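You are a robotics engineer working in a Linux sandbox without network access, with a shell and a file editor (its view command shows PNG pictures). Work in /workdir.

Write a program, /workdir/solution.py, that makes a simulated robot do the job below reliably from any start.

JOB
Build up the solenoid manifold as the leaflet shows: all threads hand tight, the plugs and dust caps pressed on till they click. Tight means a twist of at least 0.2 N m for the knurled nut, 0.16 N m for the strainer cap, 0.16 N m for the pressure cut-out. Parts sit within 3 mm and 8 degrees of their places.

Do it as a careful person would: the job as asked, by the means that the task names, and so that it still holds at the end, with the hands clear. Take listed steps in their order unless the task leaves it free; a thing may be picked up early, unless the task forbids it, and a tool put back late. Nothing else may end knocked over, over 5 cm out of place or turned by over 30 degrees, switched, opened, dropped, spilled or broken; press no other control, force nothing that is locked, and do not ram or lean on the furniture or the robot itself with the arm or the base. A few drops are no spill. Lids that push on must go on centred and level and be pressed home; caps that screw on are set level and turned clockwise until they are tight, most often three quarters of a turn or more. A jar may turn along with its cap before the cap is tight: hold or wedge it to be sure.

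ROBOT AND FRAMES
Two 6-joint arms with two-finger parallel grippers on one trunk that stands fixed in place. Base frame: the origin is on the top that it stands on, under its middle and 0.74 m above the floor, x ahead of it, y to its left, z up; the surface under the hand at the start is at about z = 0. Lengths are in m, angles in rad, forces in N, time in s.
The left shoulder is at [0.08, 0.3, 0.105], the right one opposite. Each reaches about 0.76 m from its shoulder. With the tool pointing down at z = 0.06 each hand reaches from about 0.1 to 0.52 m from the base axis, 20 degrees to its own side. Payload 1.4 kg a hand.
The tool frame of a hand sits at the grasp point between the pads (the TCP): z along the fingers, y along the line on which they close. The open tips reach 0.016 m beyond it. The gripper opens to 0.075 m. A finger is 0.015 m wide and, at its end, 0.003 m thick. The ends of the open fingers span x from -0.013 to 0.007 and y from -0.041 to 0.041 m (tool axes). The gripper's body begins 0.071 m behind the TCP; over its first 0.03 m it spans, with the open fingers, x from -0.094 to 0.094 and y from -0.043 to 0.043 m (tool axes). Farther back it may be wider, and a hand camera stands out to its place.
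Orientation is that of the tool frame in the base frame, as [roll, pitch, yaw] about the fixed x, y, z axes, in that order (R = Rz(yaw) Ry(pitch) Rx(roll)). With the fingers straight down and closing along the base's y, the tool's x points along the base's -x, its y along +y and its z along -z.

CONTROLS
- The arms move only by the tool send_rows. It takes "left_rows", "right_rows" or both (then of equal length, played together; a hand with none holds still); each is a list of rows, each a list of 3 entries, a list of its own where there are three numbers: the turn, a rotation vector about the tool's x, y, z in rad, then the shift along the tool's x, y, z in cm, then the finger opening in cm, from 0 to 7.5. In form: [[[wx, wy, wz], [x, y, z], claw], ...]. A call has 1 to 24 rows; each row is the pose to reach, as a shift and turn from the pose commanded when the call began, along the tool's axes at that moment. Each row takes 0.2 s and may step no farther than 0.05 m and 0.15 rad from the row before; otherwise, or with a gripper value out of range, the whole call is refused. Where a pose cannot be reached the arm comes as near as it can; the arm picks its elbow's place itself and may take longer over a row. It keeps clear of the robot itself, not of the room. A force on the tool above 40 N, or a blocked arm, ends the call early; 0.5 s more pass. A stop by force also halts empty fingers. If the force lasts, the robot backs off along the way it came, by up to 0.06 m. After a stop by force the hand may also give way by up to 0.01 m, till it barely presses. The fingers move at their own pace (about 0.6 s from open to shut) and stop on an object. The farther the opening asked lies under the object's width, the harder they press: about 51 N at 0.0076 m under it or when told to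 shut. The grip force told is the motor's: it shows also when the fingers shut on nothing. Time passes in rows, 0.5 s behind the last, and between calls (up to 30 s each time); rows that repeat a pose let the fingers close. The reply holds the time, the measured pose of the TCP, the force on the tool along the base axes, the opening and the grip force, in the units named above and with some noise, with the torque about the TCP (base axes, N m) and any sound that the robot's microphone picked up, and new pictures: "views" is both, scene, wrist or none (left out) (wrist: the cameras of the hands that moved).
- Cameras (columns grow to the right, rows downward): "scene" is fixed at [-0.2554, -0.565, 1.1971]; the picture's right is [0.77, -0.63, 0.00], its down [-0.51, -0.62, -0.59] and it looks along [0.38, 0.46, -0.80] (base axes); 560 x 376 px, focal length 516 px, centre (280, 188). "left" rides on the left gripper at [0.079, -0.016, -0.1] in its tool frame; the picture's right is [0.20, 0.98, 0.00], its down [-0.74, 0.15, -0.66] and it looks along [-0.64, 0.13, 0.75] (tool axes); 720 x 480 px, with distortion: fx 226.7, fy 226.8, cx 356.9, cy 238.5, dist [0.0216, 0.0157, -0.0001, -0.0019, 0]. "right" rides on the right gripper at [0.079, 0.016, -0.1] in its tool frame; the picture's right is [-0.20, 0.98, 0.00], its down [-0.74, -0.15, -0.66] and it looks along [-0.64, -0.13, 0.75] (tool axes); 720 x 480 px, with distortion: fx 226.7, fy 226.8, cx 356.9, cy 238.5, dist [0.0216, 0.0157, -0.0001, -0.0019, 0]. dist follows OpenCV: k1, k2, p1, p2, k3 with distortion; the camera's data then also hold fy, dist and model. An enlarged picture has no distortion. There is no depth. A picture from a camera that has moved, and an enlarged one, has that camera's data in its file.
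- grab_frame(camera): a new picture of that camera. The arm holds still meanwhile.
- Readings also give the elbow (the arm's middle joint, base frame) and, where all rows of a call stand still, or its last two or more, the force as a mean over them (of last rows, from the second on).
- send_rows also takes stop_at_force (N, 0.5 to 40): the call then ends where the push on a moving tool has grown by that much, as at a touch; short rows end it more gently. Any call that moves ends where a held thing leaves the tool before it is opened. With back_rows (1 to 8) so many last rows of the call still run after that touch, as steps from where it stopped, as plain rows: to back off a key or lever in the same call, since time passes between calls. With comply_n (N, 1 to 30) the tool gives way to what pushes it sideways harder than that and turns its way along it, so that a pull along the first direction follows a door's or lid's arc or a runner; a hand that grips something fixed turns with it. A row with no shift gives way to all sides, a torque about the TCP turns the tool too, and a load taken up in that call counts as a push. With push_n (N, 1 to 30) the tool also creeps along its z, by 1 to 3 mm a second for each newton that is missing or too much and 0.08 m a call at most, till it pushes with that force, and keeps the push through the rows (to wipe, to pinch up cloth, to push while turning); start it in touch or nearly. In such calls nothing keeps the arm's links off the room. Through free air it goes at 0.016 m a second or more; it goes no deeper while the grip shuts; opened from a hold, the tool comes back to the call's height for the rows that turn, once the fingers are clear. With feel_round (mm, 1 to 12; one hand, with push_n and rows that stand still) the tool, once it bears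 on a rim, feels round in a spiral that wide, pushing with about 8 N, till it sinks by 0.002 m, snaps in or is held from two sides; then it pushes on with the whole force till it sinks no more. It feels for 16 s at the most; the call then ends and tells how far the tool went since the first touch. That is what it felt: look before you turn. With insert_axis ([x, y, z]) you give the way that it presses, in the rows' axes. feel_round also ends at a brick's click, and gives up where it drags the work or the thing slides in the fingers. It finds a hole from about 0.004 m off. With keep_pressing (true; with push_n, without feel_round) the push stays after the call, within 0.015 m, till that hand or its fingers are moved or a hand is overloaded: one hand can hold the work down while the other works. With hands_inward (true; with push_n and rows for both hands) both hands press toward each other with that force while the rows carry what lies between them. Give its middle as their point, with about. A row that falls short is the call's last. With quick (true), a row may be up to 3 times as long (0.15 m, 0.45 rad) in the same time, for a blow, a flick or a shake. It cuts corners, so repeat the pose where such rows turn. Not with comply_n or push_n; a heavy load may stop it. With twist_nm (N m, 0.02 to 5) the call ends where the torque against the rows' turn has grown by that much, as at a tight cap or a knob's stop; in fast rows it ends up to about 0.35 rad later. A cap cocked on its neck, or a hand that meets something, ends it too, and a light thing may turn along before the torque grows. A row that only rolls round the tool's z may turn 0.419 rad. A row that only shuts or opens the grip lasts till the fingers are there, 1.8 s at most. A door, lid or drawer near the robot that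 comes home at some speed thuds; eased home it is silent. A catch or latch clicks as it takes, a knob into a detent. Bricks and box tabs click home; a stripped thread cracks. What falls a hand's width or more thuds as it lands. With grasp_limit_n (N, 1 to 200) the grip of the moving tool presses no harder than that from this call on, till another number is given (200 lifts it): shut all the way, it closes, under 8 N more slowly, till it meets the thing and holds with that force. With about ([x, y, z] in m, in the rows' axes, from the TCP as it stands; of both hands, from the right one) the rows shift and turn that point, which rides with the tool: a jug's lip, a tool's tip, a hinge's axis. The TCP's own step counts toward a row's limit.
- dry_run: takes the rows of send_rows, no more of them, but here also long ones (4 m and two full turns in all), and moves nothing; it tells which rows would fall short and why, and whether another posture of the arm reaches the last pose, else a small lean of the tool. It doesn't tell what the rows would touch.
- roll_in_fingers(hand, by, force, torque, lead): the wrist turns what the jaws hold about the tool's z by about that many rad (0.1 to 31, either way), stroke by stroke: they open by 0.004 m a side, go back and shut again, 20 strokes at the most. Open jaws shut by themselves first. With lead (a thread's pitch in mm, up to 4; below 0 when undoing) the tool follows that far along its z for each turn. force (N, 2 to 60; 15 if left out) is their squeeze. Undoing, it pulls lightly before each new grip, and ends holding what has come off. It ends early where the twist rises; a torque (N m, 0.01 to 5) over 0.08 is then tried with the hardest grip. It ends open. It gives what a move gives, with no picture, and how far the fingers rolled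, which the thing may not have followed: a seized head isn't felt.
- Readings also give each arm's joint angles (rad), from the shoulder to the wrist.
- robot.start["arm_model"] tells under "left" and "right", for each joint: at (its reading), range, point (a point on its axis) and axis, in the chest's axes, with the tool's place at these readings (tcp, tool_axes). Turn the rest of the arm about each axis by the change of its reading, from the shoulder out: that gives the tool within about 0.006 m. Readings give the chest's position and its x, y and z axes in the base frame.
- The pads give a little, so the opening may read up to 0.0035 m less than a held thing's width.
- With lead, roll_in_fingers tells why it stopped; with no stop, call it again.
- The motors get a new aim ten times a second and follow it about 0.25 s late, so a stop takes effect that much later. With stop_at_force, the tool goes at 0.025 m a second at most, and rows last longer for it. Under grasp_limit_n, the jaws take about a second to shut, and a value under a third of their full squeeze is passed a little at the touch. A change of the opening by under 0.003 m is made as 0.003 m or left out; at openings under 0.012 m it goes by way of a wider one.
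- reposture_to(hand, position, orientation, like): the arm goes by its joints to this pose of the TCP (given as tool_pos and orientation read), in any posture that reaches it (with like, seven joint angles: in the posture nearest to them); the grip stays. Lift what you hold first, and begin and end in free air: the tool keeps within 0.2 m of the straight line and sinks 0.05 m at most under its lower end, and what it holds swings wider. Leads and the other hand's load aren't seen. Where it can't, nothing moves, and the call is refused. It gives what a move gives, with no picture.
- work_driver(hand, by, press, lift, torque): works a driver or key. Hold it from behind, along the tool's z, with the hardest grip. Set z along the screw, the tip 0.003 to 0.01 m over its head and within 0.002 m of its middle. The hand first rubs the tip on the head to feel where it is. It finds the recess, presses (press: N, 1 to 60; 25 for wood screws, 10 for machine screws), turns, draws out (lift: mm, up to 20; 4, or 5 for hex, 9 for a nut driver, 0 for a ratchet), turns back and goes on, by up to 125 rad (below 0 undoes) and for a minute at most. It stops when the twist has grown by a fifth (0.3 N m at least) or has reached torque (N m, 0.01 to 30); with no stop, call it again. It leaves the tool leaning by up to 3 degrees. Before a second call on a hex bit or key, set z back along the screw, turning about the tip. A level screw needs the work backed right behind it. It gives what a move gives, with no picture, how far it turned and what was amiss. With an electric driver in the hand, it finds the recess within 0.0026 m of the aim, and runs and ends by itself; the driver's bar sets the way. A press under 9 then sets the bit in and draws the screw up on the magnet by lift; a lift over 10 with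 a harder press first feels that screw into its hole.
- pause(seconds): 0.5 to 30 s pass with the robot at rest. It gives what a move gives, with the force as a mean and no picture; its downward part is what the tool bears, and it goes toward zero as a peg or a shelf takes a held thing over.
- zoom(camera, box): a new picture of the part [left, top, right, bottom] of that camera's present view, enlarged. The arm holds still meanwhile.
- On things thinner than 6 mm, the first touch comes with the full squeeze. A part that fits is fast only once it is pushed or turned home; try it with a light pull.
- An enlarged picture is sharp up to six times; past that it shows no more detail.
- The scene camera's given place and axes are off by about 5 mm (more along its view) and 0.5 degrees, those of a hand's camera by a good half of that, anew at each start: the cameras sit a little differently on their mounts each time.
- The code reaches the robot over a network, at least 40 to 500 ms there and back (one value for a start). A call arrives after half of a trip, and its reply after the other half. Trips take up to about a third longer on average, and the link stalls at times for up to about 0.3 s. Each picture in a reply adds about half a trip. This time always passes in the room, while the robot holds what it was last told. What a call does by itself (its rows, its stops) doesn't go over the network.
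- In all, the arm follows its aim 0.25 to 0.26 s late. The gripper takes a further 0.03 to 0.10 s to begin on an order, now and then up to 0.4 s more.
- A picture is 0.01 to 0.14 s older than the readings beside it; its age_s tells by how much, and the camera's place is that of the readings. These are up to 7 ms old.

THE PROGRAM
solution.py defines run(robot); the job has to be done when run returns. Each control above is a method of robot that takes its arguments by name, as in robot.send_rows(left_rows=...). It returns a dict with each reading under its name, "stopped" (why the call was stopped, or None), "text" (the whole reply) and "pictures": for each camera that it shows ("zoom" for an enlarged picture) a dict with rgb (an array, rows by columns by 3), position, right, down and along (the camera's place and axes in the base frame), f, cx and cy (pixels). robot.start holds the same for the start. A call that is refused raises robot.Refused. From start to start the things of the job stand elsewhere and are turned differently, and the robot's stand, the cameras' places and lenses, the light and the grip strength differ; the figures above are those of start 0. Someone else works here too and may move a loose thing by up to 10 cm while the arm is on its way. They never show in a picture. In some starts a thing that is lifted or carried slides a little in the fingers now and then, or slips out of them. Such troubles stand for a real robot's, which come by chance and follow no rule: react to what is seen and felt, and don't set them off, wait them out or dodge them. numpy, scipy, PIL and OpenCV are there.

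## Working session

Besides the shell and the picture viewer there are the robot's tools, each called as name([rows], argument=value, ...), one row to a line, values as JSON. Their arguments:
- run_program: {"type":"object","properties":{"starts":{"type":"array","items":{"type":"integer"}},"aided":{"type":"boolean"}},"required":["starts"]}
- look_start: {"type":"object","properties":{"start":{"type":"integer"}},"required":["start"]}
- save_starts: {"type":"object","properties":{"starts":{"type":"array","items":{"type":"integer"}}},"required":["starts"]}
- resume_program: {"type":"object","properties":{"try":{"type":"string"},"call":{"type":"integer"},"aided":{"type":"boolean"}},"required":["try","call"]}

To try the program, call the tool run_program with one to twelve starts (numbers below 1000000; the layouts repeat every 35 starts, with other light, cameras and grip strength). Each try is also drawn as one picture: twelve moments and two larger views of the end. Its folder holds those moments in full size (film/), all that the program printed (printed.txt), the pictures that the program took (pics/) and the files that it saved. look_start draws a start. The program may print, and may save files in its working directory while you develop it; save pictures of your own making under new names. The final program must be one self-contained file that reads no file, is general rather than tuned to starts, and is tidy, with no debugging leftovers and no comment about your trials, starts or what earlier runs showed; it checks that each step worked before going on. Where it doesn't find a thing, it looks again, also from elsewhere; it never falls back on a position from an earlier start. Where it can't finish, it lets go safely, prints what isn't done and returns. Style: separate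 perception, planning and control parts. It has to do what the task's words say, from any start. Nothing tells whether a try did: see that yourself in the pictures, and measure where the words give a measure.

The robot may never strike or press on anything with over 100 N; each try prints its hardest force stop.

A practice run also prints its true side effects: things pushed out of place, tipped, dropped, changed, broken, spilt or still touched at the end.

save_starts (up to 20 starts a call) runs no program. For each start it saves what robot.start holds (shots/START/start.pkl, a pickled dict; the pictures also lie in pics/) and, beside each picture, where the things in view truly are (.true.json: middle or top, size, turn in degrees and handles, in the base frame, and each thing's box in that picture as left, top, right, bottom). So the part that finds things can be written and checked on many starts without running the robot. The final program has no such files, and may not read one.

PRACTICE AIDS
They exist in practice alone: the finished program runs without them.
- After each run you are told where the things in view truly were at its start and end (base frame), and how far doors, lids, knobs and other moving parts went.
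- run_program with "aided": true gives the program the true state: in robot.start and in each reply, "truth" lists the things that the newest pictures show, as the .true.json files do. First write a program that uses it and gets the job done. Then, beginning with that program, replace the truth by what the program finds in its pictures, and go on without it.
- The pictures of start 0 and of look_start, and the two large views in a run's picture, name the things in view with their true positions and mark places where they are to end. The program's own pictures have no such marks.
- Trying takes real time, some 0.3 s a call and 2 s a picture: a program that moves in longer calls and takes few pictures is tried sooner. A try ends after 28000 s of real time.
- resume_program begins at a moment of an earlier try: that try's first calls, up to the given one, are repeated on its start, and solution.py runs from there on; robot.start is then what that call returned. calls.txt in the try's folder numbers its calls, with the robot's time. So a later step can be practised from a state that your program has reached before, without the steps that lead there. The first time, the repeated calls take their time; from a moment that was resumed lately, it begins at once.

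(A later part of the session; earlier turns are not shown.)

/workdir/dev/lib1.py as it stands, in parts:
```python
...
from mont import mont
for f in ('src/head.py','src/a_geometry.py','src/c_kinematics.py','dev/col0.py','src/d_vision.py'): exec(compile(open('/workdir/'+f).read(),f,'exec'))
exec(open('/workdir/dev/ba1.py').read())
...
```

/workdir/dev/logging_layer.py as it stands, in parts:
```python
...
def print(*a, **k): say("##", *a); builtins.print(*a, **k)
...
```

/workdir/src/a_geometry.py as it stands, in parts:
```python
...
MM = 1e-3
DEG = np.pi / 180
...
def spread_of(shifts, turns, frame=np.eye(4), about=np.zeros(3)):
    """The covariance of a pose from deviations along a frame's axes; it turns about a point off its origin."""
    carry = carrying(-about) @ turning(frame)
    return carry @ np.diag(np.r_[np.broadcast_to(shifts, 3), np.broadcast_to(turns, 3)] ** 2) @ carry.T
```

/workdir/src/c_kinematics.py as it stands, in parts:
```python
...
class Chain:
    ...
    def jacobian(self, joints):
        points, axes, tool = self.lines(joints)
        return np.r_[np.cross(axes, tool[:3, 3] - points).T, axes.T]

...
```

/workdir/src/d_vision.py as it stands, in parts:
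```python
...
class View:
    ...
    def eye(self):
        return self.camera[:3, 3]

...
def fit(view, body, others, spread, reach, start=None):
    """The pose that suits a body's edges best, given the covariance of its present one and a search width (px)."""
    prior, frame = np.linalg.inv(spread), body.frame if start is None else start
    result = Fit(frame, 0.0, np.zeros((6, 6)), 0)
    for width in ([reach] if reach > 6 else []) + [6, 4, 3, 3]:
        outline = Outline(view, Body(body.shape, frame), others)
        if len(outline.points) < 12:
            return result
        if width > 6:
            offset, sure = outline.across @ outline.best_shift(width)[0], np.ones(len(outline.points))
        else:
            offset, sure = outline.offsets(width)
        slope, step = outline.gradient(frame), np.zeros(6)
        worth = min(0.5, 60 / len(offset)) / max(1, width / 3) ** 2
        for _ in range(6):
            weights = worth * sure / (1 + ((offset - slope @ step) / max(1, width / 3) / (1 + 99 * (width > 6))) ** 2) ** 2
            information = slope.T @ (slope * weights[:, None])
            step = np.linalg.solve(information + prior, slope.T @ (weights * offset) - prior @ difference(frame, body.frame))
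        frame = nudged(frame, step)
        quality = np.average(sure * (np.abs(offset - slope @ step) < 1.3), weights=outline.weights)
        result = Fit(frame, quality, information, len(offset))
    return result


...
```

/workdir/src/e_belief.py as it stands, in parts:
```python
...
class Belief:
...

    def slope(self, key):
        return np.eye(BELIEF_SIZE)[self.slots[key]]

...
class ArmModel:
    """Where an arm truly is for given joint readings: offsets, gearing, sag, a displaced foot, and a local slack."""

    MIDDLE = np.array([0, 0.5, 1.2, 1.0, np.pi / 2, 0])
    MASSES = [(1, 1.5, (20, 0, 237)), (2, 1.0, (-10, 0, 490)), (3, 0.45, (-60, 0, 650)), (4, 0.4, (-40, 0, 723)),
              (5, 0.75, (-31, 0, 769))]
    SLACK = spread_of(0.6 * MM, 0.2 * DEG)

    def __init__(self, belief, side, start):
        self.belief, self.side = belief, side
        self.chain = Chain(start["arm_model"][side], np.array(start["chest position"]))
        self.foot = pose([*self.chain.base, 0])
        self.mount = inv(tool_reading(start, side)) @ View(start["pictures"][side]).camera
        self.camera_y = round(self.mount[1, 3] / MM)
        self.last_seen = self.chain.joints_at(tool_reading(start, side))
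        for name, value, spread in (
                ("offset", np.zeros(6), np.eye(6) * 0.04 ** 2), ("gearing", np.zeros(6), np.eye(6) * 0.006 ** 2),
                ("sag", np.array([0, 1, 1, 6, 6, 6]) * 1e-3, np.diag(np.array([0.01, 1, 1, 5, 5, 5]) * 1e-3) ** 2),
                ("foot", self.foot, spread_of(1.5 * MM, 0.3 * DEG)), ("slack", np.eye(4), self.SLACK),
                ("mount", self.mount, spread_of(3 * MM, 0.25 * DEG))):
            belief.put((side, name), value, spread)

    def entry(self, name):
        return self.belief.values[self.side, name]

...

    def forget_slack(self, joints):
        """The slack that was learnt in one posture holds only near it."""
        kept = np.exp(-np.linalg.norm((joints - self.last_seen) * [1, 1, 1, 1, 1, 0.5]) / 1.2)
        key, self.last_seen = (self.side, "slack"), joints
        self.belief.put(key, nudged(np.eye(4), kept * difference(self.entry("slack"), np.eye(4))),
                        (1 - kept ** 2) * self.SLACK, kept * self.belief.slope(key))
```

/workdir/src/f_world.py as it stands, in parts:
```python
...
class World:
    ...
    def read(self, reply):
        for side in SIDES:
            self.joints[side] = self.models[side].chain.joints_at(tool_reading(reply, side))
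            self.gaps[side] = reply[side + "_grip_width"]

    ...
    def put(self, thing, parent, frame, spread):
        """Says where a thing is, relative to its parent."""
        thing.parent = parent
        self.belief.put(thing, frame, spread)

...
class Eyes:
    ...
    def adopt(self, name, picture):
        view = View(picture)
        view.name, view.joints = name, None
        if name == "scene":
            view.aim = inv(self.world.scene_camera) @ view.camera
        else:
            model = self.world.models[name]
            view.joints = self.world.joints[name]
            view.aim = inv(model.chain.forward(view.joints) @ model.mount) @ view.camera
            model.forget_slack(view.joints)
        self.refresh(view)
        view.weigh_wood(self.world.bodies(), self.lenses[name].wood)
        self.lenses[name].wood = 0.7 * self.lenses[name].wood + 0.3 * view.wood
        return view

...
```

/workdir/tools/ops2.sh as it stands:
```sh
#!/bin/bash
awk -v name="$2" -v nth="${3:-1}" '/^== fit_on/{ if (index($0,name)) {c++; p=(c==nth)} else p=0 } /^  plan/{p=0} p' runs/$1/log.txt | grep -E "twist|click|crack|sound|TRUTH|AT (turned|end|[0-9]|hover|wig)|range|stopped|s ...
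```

```bash
cd /workdir && W=150 tools/ops2.sh 015_start0 "coil plug" 1 | head -30; echo ----; W=150 tools/ops2.sh 015_start1 "coil plug" 1 | head -30; echo; W=170 tools/ops2.sh 015_start0 "strainer cap" 1 | tail -32
```

```text
    TRUTH coil plug [0.292, 0.244, 0.1] -96.0 0 [0.082, 0.118]
    AT hover [ 0.1 -0.4 80.1]  [-0.   0.1] F [-0.5  0.5 -0.5]
    AT 75.0 [-0.6 -0.4 77.5]  [-0. -0.] F [ 1.8 -0.1  0.3]
    TRUTH coil plug [0.293, 0.244, 0.095] -96.0 0 [0.077, 0.113]
    AT 72.0 [-0.   1.  75.4]  [-0.1 -0.4] F [0.5 0.2 0.1]
    TRUTH coil plug [0.294, 0.244, 0.093] -96.0 0 [0.075, 0.111]
    AT 69.0 [ 0.1  1.3 72.2]  [-0.  -0.4] F [-0.2  0.1  1. ]
    AT 66.0 [ 0.3  0.8 70. ]  [-0.  -0.4] F [ 1.  -0.4  0.3]
    AT 63.0 [-0.5  0.6 66.1]  [-0.  -0.4] F [-0.4 -0.6  0.4]
    AT 60.0 [-0.   0.9 64.2]  [-0.  -0.4] F [0.4 0.1 1.4]
    AT 57.0 [ 0.3  0.7 60.6]  [-0.  -0.4] F [ 0.7  0.6 -0.1]
    AT 54.0 [ 0.2  1.4 58.2]  [-0.1 -0.7] F [0.1 0.4 1.2]
    AT 51.0 [ 0.3  1.4 54.6]  [-0.1 -0.5] F [0.2 0.2 0.5]
    TRUTH coil plug [0.294, 0.244, 0.072] -96.0 1 [0.054, 0.091]
    AT end [-0.   0.7 54.7]  [-0.1 -0.3] F [-0.5  0.9 -0.6]
    TRUTH 
## seated coil plug [-72.  -39.   54.7]
----
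    TRUTH coil plug [0.304, 0.175, 0.102] -99.0 0 [0.083, 0.12]
    AT hover [ 0.1 -0.2 79.3]  [-0.   0.1] F [ 1.9 -0.2  0.3]
    AT 75.0 [-0.1  0.4 75.8]  [-0.  0.] F [ 1.4 -1.  -0.9]
    TRUTH coil plug [0.304, 0.175, 0.094] -99.0 0 [0.076, 0.112]
    AT 72.0 [-0.5 -0.  72.9]  [ 0. -0.] F [ 1.5 -1.2  0.3]
    TRUTH coil plug [0.303, 0.176, 0.091] -99.0 0 [0.073, 0.109]
    AT 69.0 [-0.4 -0.1 70.3]  [-0.1 -0. ] F [ 1.3 -0.2  1.2]
    AT 66.0 [-0.4  0.1 68.1]  [-0.1 -0.1] F [ 1.3 -0.6  0.3]
    AT 63.0 [-0.2  0.3 66.9]  [-0.1 -0.1] F [ 2.1 -1.4  2.4]
    AT 60.0 [ 0.   0.2 65.7]  [-0.1 -0.2] F [ 2.7 -1.8  4.5]
    AT 57.0 [-0.1  0.4 65.2]  [-0.1 -0.2] F [ 4.1 -2.1  7.1]
    AT 54.0 [-0.4  0.5 64.4]  [-0.2 -0.5] F [ 4.7 -1.9  9.1]
    AT 51.0 [ 0.1  0.3 64.1]  [-0.2 -0.8] F [ 3.1 -1.2  8.7]
    TRUTH coil plug [0.303, 0.176, 0.083] -99.0 1 [0.065, 0.101]
    AT end [-0.5 -0.2 65. ]  [-0.1 -0.5] F [-2.3  2.  -1.9]
    TRUTH coil plug [0.304, 0.175, 0.083] -99.0 0 [0.065, 0.101]
## seated coil plug [-72. -39.  65.]

    AT turned 2.69 [ 0.1  0.5 82.5]  [-0.5  0.1] F [0.7 0.  0.2]
    TRUTH strainer cap [0.346, 0.314, 0.095] 79.0 0 [0.082, 0.109]
[178 297s] send l 23 {'twist_nm': 0.25} gap 35.0 g 24.2 F [1.2, -1.2, 1.7] T [0.18, -0.08, 0.03]  
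    AT turned 2.68 [ 0.1  0.2 82.2]  [-0.2 -0.2] F [ 1.2 -1.2  1.7]
    TRUTH strainer cap [0.346, 0.314, 0.095] -75.0 0 [0.081, 0.108]
[185 315s] send l 24 {'twist_nm': 0.25} gap 35.2 g 25.1 F [2.1, -0.3, 1.5] T [0.06, 0.15, 0.07]  
    AT turned 2.68 [ 0.5 -0.1 81.1]  [-0.3 -0.1] F [ 2.1 -0.3  1.5]
    TRUTH strainer cap [0.346, 0.314, 0.094] 131.0 0 [0.081, 0.108]
[191 330s] send l 23 {'twist_nm': 0.25} gap 35.4 g 25.2 F [0.6, -0.5, -1.1] T [0.14, -0.31, 0.06]  
    AT turned 2.68 [ 0.3 -0.1 81. ]  [-0.1 -0.2] F [ 0.6 -0.5 -1.1]
    TRUTH strainer cap [0.346, 0.314, 0.093] -22.0 0 [0.08, 0.107]
[198 347s] send l 24 {'twist_nm': 0.25} gap 35.4 g 24.8 F [1.9, -0.7, 2.7] T [-0.03, 0.08, 0.11]  
    AT turned 2.68 [ 0.9 -0.2 80. ]  [-0.3  0.1] F [ 1.9 -0.7  2.7]
    TRUTH strainer cap [0.346, 0.314, 0.093] -175.0 0 [0.079, 0.106]
[205 364s] send l 24 {'twist_nm': 0.25} gap 35.4 g 24.5 F [-0.2, 0.0, 0.1] T [0.06, -0.39, 0.04]  
    AT turned 2.68 [ 0.3 -0.6 79.3]  [-0.4 -0.3] F [-0.2  0.   0.1]
    TRUTH strainer cap [0.346, 0.314, 0.092] 31.0 0 [0.079, 0.106]
[212 381s] send l 24 {'twist_nm': 0.25} gap 35.2 g 25.1 F [-0.3, -0.6, 0.1] T [0.11, -0.14, -0.06] stopped in row 23 (left hand): the torque grew by the amount asked
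    AT turned 2.65 [-0.2 -0.4 78.9]  [-0.4 -0.4] F [-0.3 -0.6  0.1]
    TRUTH strainer cap [0.346, 0.314, 0.092] -121.0 0 [0.078, 0.105]
    TRUTH strainer cap [0.346, 0.314, 0.092] -123.0 0 [0.078, 0.105]
[220 395s] send l 24 {'twist_nm': 0.25} gap 35.4 g 25.4 F [-2.3, 0.8, -0.3] T [-0.07, -0.12, -0.33] stopped in row 3 (left hand): the torque grew by the amount asked
    AT turned 0.08 [ 3.   0.1 78.9]  [-0.5  0. ] F [-2.3  0.8 -0.3]
    TRUTH strainer cap [0.346, 0.314, 0.092] -126.0 0 [0.078, 0.105]
    TRUTH strainer cap [0.346, 0.314, 0.092] -127.0 0 [0.078, 0.105]
    TRUTH strainer cap [0.346, 0.314, 0.092] -128.0 0 [0.078, 0.105]
    TRUTH strainer cap [0.346, 0.314, 0.092] -128.0 0 [0.078, 0.105]
    TRUTH strainer cap [0.346, 0.314, 0.092] -127.0 0 [0.078, 0.105]
    TRUTH strainer cap [0.346, 0.314, 0.092] -128.0 0 [0.078, 0.105]
    AT end [-0.4  0.2 79.8]  [ 0.1 -0.2] F [-1.2  0.1  1.5]
    TRUTH strainer cap [0.346, 0.314, 0.092] -127.0 0 [0.078, 0.105]
## seated strainer cap [-147.6   -0.3   78.9]
```

```bash
cd /workdir && python3 - <<'P'
import pickle
r=pickle.load(open('runs/015_start0/rec.pkl','rb'))
c=[c for c in r['calls'] if c[0]=='send_rows']
print(c[5][2].keys()); print(c[5][2]['text'])
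import collections
print(collections.Counter(str(x[2].get('stopped'))[:200] for x in c))
print(collections.Counter(str(x[2].get('heard')) for x in c))
z=[c for c in r['calls'] if c[0]=='zoom']
print(z[3][2].keys(), z[3][3])
P
python3 -c "
import pickle;m=pickle.load(open('/workdir/dev/manifolds.pkl','rb'));print(type(m),len(m));print(m[0])"; sed -n 1,12p dev/ba1.py; cat solution.py | tail -60
```

```text
dict_keys(['stopped', 'text', 'clock', 'left_tool_pos', 'left_orientation', 'left_contact_force', 'left_torque', 'left_grip_width', 'left_finger_force', 'left_joint angles', 'left_elbow', 'right_tool_pos', 'right_orientation', 'right_contact_force', 'right_torque', 'right_grip_width', 'right_finger_force', 'right_joint angles', 'right_elbow', "left joints allow a turn about the tool's z of", 'chest position', 'chest axes', 'truth'])
clock: 21.9
left_tool_pos: [0.2983, 0.2022, 0.2145]
left_orientation: [3.119, 0.515, 1.787]
left_contact_force: [-1.1, 0.6, -2.9]
left_torque: [-0.03, 0.01, 0.03]
left_grip_width: 0.075
left_finger_force: 0.1
left_joint angles: [0.244, -0.168, 0.0, 1.627, 1.415, 1.126, -1.044]
left_elbow: [0.0369, 0.3061, 0.365]
right_tool_pos: [0.2065, -0.5278, 0.2052]
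right_orientation: [-3.14, 0.337, 2.143]
right_contact_force: [1.9, -0.8, 1.7]
right_torque: [0.02, 0.04, -0.02]
right_grip_width: 0.075
right_finger_force: 0.1
right_joint angles: [-0.998, -0.099, 0.0, 1.592, 1.312, 1.573, -0.002]
right_elbow: [0.0569, -0.2951, 0.368]
left joints allow a turn about the tool's z of: [0.873, -3.316]
chest position: [0.0001, 0.0001, 0.1051]
chest axes: [[1.0, 0.0, 0.0], [0.0, 1.0, 0.0], [0.0, 0.0, 1.0]]
Counter({'None': 685, 'stopped in row 23 (left hand): the torque grew by the amount asked; the commanded pose is now the measured one': 1, 'stopped in row 3 (left hand): the torque grew by the amount asked; the commanded pose is now the measured one': 1, 'stopped in row 7 (right hand): the torque grew by the amount asked; the commanded pose is now the measured one': 1, 'stopped in row 7 (left hand): the held thing left the tool; the commanded pose is now the measured one': 1})
Counter({'None': 689})
dict_keys(['stopped', 'text', '1.04 times; it has an f, cx and cy of its own', 'truth']) {'zoom': {'position': array([0.3322, 0.2776, 0.3   ]), 'right': array([-0.9162, -0.3945,  0.0706]), 'down': array([-0.3739,  0.9048,  0.2037]), 'along': array([-0.1442,  0.1602, -0.9765]), 'f': 236.7, 'cx': 355.8, 'cy': 239.5, 'age_s': 0.032}}
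<class 'dict'> 20
[[-1.17464619e-01  9.93077067e-01 -4.41595603e-05  3.39079118e-01]
 [-9.93077067e-01 -1.17464620e-01 -3.26390027e-05  1.61616723e-01]
 [-3.76002311e-05  4.00199186e-05  9.99999998e-01  2.45573371e-06]
 [ 0.00000000e+00  0.00000000e+00  0.00000000e+00  1.00000000e+00]]
np.set_printoptions(precision=4,suppress=True,linewidth=170)
def tool_pose(r,s): return pose(r[s+'_tool_pos'],Rotation.from_euler('xyz',r[s+'_orientation']).as_matrix())
def show(p): return 'dict('+', '.join('%s=%.2f'%kv for kv in p.items())+')'
G=lambda p:type('g',(),p)
def overlay(view,bodies,scale=1.0,others=(),box=None,gain=1):
    im=cv2.resize(cv2.convertScaleAbs(view.rgb,alpha=gain),None,fx=scale,fy=scale,interpolation=cv2.INTER_CUBIC)
    for k,b in enumerate(bodies):
        o=Outline(view,b,[c for c in bodies if c is not b]+list(others),2000)
        for u in o.pixels:
            x,y=np.round((u+.5)*scale-.5).astype(int); im[y,x]=(0,255,255) if k%2==0 else (255,0,255)
    if box is not None: im=im[max(0,int(box[1]*scale)):int(box[3]*scale),max(0,int(box[0]*scale)):int(box[2]*scale)]
    return im
        pitch = np.arctan2(local[:, 0, 2], local[:, 2, 2])
        pitch = (pitch + np.pi / 2) % (2 * np.pi) - np.pi / 2
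        yaw, roll = -np.arcsin(np.clip(local[:, 1, 2], -1, 1)), np.arctan2(local[:, 1, 0], local[:, 1, 1])
        flat = self.points[:, 2] + 1j * (self.points[:, 0] - self.base[0])
        upper, fore, hand = flat[2] - flat[1], flat[3] - flat[2], self.wrist[2] - flat[3].real
        span = wrist[:, 2] + 1j * np.hypot(wrist[:, 0], wrist[:, 1]) - hand * np.exp(1j * pitch) - flat[1]
        cosine = (abs(span) ** 2 - abs(upper) ** 2 - abs(fore) ** 2) / (2 * abs(upper) * abs(fore))
        bend = np.arccos(np.clip(cosine, -1, 1))
        elbow = bend - np.angle(fore / upper)
        shoulder = np.angle(span / (upper + fore * np.exp(1j * elbow)))
        joints = UPRIGHT + np.c_[bearing, shoulder, elbow, pitch - shoulder - elbow, yaw, roll] * self.axes.sum(1)
        return joints, np.minimum(self.room(joints), np.where(cosine < 1, bend - 0.35, -1))

    def room(self, joints):
        return np.minimum(joints - self.limits[:, 0], self.limits[:, 1] - joints).min(-1)

    def joints_at(self, tool):
        return self.inverse(tool)[0][0]


def tool_reading(reply, side):
    return pose(reply[side + "_tool_pos"], Rotation.from_euler("xyz", reply[side + "_orientation"]).as_matrix())
TIP=0.016
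np.set_printoptions(precision=3, suppress=True, linewidth=200)
def run(robot):
    st = robot.start
    import pickle
    s0 = pickle.load(open('/workdir/shots/0/start.pkl','rb'))
    chain = Chain(s0["arm_model"]["left"], np.array(s0["chest position"]))
    S = dict(r=st)
    def q(): return chain.joints_at(tool_reading(S["r"], "left"))
    def raw(rows, gap, **o):
        S["r"] = robot.send_rows(left_rows=[[rotvec(s).tolist(), (100*s[:3,3]).tolist(), gap] for s in rows], **o)
        if S["r"]["stopped"] or "reach" in S["r"]["text"]: print("!!", S["r"]["text"][:50], S["r"]["stopped"])
    def send(cmds, gap, **o):
        raw(inv(chain.forward(S["c"])) @ chain.forward(np.array(cmds)), gap, **o); S["c"] = cmds[-1]
    def go(tool, gap, n=8):
        a = chain.forward(S["c"]); d = difference(tool, a)
        send([chain.joints_at(nudged(a, d*min(k/n,1))) for k in range(1,n+3)], gap)
    def show(tag, ref):
        r = S["r"]; d = difference(tool_reading(r,"left"), ref)
        print(tag, (d[:3]*1000).round(1), (d[3:]/DEG).round(1), "F", r.get("left_mean force"), "T", r["left_torque"], "dq", ((S["c"]-q())*1000).round(), r.get("heard"))
    t0 = tool_reading(st, "left")
    raw([np.eye(4)]*2, 3); raw([pose((0,0,-0.01*k)) for k in (1,2,3,4,4,4)], 3); S["c"] = q()
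    top = shifted(t0, 0.0125*Z)
    go(shifted(top, 0.01*Z), 0)
    for roll in (0, 1.5):
        ref = top @ pose(turn=roll*Z)
        go(shifted(ref, 0.01*Z), 0, 14)
        for k in range(2):
            e = difference(shifted(ref, 0.01*Z), tool_reading(S["r"],"left")); go(nudged(chain.forward(S["c"]), e), 0, 2)
        go(shifted(chain.forward(S["c"]), -0.013*Z), 0, 4); show("touch", ref)
        c0 = S["c"].copy(); ref = tool_reading(S["r"], "left")
        J = chain.jacobian(q()); w = np.r_[-Z, np.cross(ref[:3,2]*TIP, -Z)]
        lead = J.T @ w / np.array([80,80,80,10,10,10])
        last = 0
        for F in (10, 20, 30, 0):
            send([c0 + lead*f for f in [*np.linspace(last, F, 7)[1:], F, F]], 0); last = F; show("aware %d" % F, ref)
        for d in (0.02, 0):
            go(shifted(chain.forward(c0), -d*Z), 0); show("plain %d" % (d*1000), ref)
```

```bash
cd /workdir && for r in 015_start0 015_start1; do for n in 2 3; do echo "-- $r $n"; W=120 tools/ops2.sh $r "coil plug" $n | head -18; done; done; grep -h -E "^## " runs/015_start1/log.txt | cut -c1-120; cat runs/015_start1/printed.txt | tail -5; grep -c "" runs/015_start1/calls.txt
```

```text
-- 015_start0 2
-- 015_start0 3
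-- 015_start1 2
    TRUTH coil plug [0.293, 0.103, 0.101] -99.0 1 [0.083, 0.119]
    AT hover [-0.1 -0.5 80.9]  [-0.2  0. ] F [-2.3  0.7 -1.4]
    AT 75.0 [ 0.8  0.9 78.5]  [-0.1 -0.3] F [1.2 0.1 0.3]
    TRUTH coil plug [0.294, 0.104, 0.096] -99.0 1 [0.078, 0.115]
    AT 72.0 [ 0.6  0.6 74.8]  [-0.1 -0.3] F [ 0.3 -0.3  0.4]
    TRUTH coil plug [0.293, 0.104, 0.093] -99.0 1 [0.075, 0.111]
    AT 69.0 [ 0.8  0.5 72.3]  [-0.1 -0.4] F [0.5 0.1 0.8]
    AT 66.0 [ 0.7  0.3 68.9]  [-0.1 -0.4] F [0.7 0.1 0.7]
    AT 63.0 [ 0.8  0.2 65.3]  [-0.1 -0.4] F [0.3 0.4 0.5]
    AT 60.0 [ 0.6  1.4 63.2]  [-0.2 -0.4] F [0.3 0.8 0.8]
    AT 57.0 [ 0.8  0.9 60.3]  [-0.1 -0.4] F [0.4 0.9 0.7]
    AT 54.0 [ 0.9  1.2 56.2]  [-0.1 -0.4] F [ 0.2 -1.2  1.2]
    AT 51.0 [ 1.3  1.1 54.5]  [-0.1 -0.4] F [-0.6  0.3  0.2]
    TRUTH coil plug [0.294, 0.103, 0.072] -99.0 1 [0.054, 0.091]
    AT end [ 0.2  0.2 55.3]  [ 0.1 -0.2] F [-0.9  1.2 -0.9]
    TRUTH 
## seated coil plug [  0.  -39.   55.3]
-- 015_start1 3
    TRUTH coil plug [0.28, 0.033, 0.101] -99.0 0 [0.083, 0.119]
    AT hover [-0.1  0.4 80. ]  [-0. -0.] F [-0.4 -0.9  1.4]
    AT 75.0 [-0.7  0.1 75.6]  [ 0.1 -0. ] F [1.3 2.3 2.1]
    TRUTH coil plug [0.28, 0.034, 0.094] -99.0 0 [0.076, 0.112]
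    AT 72.0 [-0.7  0.2 75.2]  [ 0.1 -0. ] F [1.3 2.7 1.9]
    TRUTH coil plug [0.28, 0.034, 0.093] -99.0 0 [0.075, 0.111]
    AT 69.0 [-0.7  0.5 74.4]  [ 0.4 -0. ] F [0.9 1.9 3.8]
    AT 66.0 [-0.9  0.2 73.9]  [ 0.6 -0.2] F [0.9 2.9 5.8]
    AT 63.0 [-1.   0.1 73.3]  [ 0.8 -0.4] F [1.2 3.5 8.2]
    AT 60.0 [-0.9  0.3 73.1]  [ 1.  -0.5] F [0.7 2.2 8.2]
    AT 57.0 [-1.1  0.5 72.6]  [ 1.2 -0.6] F [1.4 2.6 9.3]
    AT 54.0 [-1.1  0.4 72.1]  [ 1.6 -0.7] F [-0.6  0.5  9.2]
    AT 51.0 [-0.8  0.8 71.5]  [ 1.7 -0.9] F [-0.3  1.1 10.2]
    TRUTH coil plug [0.28, 0.034, 0.091] -99.0 2 [0.072, 0.109]
    AT end [-0.2  0.7 73.1]  [ 0.5 -0.3] F [-2.2 -2.9 -0.9]
    TRUTH coil plug [0.28, 0.033, 0.091] -99.0 1 [0.073, 0.11]
## seated coil plug [ 71.8 -38.9  72.2]
## missing ['red dust cap', 'blue dust cap', 'green coil', 'knurled nut', 'knurled nut']
## seated mesh strainer [-147.9   -0.5   52.8]
## lg.norm(world.frame(part)[:3, 3] - goal.frame[:3, 3]))
## lg.norm(world.frame(part)[:3, 3] - goal.frame[:3, 3]))
## seated strainer cap [-147.8   -0.2   78.4]
## seated pressure cut-out [148.    0.1  66. ]
## trouble stopped in row 2 (left hand): the held thing left the tool; the commanded pose i
## seated seal ring [ 0.  -1.9 52.1]
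## seated seal ring [70.8  0.8 52. ]
## held part not confirmed
## seated blue coil [-71.9   0.5  47.6]
## lg.norm(world.frame(part)[:3, 3] - goal.frame[:3, 3]))
## seated red coil [71.9  0.2 56.1]
## seated knurled nut [-71.5  -0.1  98.5]
## lg.norm(world.frame(part)[:3, 3] - goal.frame[:3, 3]))
## lg.norm(world.frame(part)[:3, 3] - goal.frame[:3, 3]))
## held part not confirmed
## held part not confirmed
## held part not confirmed
## seated coil plug [-72. -39.  65.]
## held part not confirmed
## held part not confirmed
## held part not confirmed
## seated coil plug [  0.  -39.   55.3]
## held part not confirmed
## held part not confirmed
## seated coil plug [ 71.8 -38.9  72.2]
held part not confirmed
seated coil plug [  0.  -39.   55.3]
held part not confirmed
held part not confirmed
seated coil plug [ 71.8 -38.9  72.2]
770
```

```bash
cd /workdir && cp -r src old/src_020 && python3 - <<'P'
import re
def sub(path, old, new, count=1):
    s=open(path).read(); assert s.count(old)>=1,(path,old); open(path,'w').write(s.replace(old,new,count))

# ---- belief
sub('src/e_belief.py','''    def slope(self, key):''','''    def loosen(self, key, spread):
        self.covariance[self.slots[key], self.slots[key]] += spread

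    def slope(self, key):''')
sub('src/e_belief.py','''    SLACK = spread_of(0.6 * MM, 0.2 * DEG)
''','''    OFFSET = np.diag([0.015, 0.015, 0.03, 0.07, 0.05, 0.05]) ** 2
    SLACK = spread_of(0.6 * MM, 0.2 * DEG)
''')
sub('src/e_belief.py','''        for name, value, spread in (
                ("offset", np.zeros(6), np.eye(6) * 0.04 ** 2), ("gearing", np.zeros(6), np.eye(6) * 0.006 ** 2),
                ("sag", np.array([0, 1, 1, 6, 6, 6]) * 1e-3, np.diag(np.array([0.01, 1, 1, 5, 5, 5]) * 1e-3) ** 2),
                ("foot", self.foot, spread_of(1.5 * MM, 0.3 * DEG)), ("slack", np.eye(4), self.SLACK),
                ("mount", self.mount, spread_of(3 * MM, 0.25 * DEG))):
            belief.put((side, name), value, spread)
''','''        for name, value, spread in (
                ("offset", np.zeros(6), self.OFFSET), ("gearing", np.zeros(6), np.eye(6) * 0.006 ** 2),
                ("sag", np.array([0, 1, 1, 6, 6, 6]) * 1e-3, np.diag(np.array([0.01, 1, 1, 5, 5, 5]) * 1e-3) ** 2),
                ("slack", np.eye(4), self.SLACK), ("mount", self.mount, spread_of(3 * MM, 0.25 * DEG))):
            belief.put((side, name), value, spread)
        # The finger tips start within millimetres of their reading: the foot makes up for what the offsets shift them.
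        shift = np.diag([1, 1, 1, 0, 0, 0]) @ self.chain.jacobian(self.last_seen) @ belief.slope((side, "offset"))
        belief.put((side, "foot"), self.foot, spread_of(4.5 * MM, 0.5 * DEG), -shift)
''')
sub('src/e_belief.py','''    def forget_slack(self, joints):
        """The slack that was learnt in one posture holds only near it."""
        kept = np.exp(-np.linalg.norm((joints - self.last_seen) * [1, 1, 1, 1, 1, 0.5]) / 1.2)
        key, self.last_seen = (self.side, "slack"), joints
''','''    def forget(self, joints):
        """The slack that was learnt in one posture holds only near it, and the offsets creep as the arm moves."""
        moved = np.linalg.norm((joints - self.last_seen) * [1, 1, 1, 1, 1, 0.5])
        key, kept, self.last_seen = (self.side, "slack"), np.exp(-moved / 1.2), joints
        self.belief.loosen((self.side, "offset"), 0.0025 * moved * self.OFFSET)
''')
sub('src/f_world.py','model.forget_slack(','model.forget(')

# ---- vision: an intermediate stage after a wide search
sub('src/d_vision.py','''    for width in ([reach] if reach > 6 else []) + [6, 4, 3, 3]:''','''    for width in [reach] * (reach > 6) + [10] * (reach > 12) + [6, 4, 3, 3]:''')
P
python3 - <<'P'
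import numpy as np
print(1 + (np.float64(7) > 6) if 0 else '', [1]*np.bool_(True) if 0 else '')
try: print([5]*(np.float64(7)>6))
except Exception as e: print(e)
import sys; print(sys.version, np.__version__)
P
```

```text
 
can't multiply sequence by non-int of type 'numpy.bool'
3.13.15 (main, Aug  5 2026, 12:25:43) [GCC 15.3.0] 2.3.5
```

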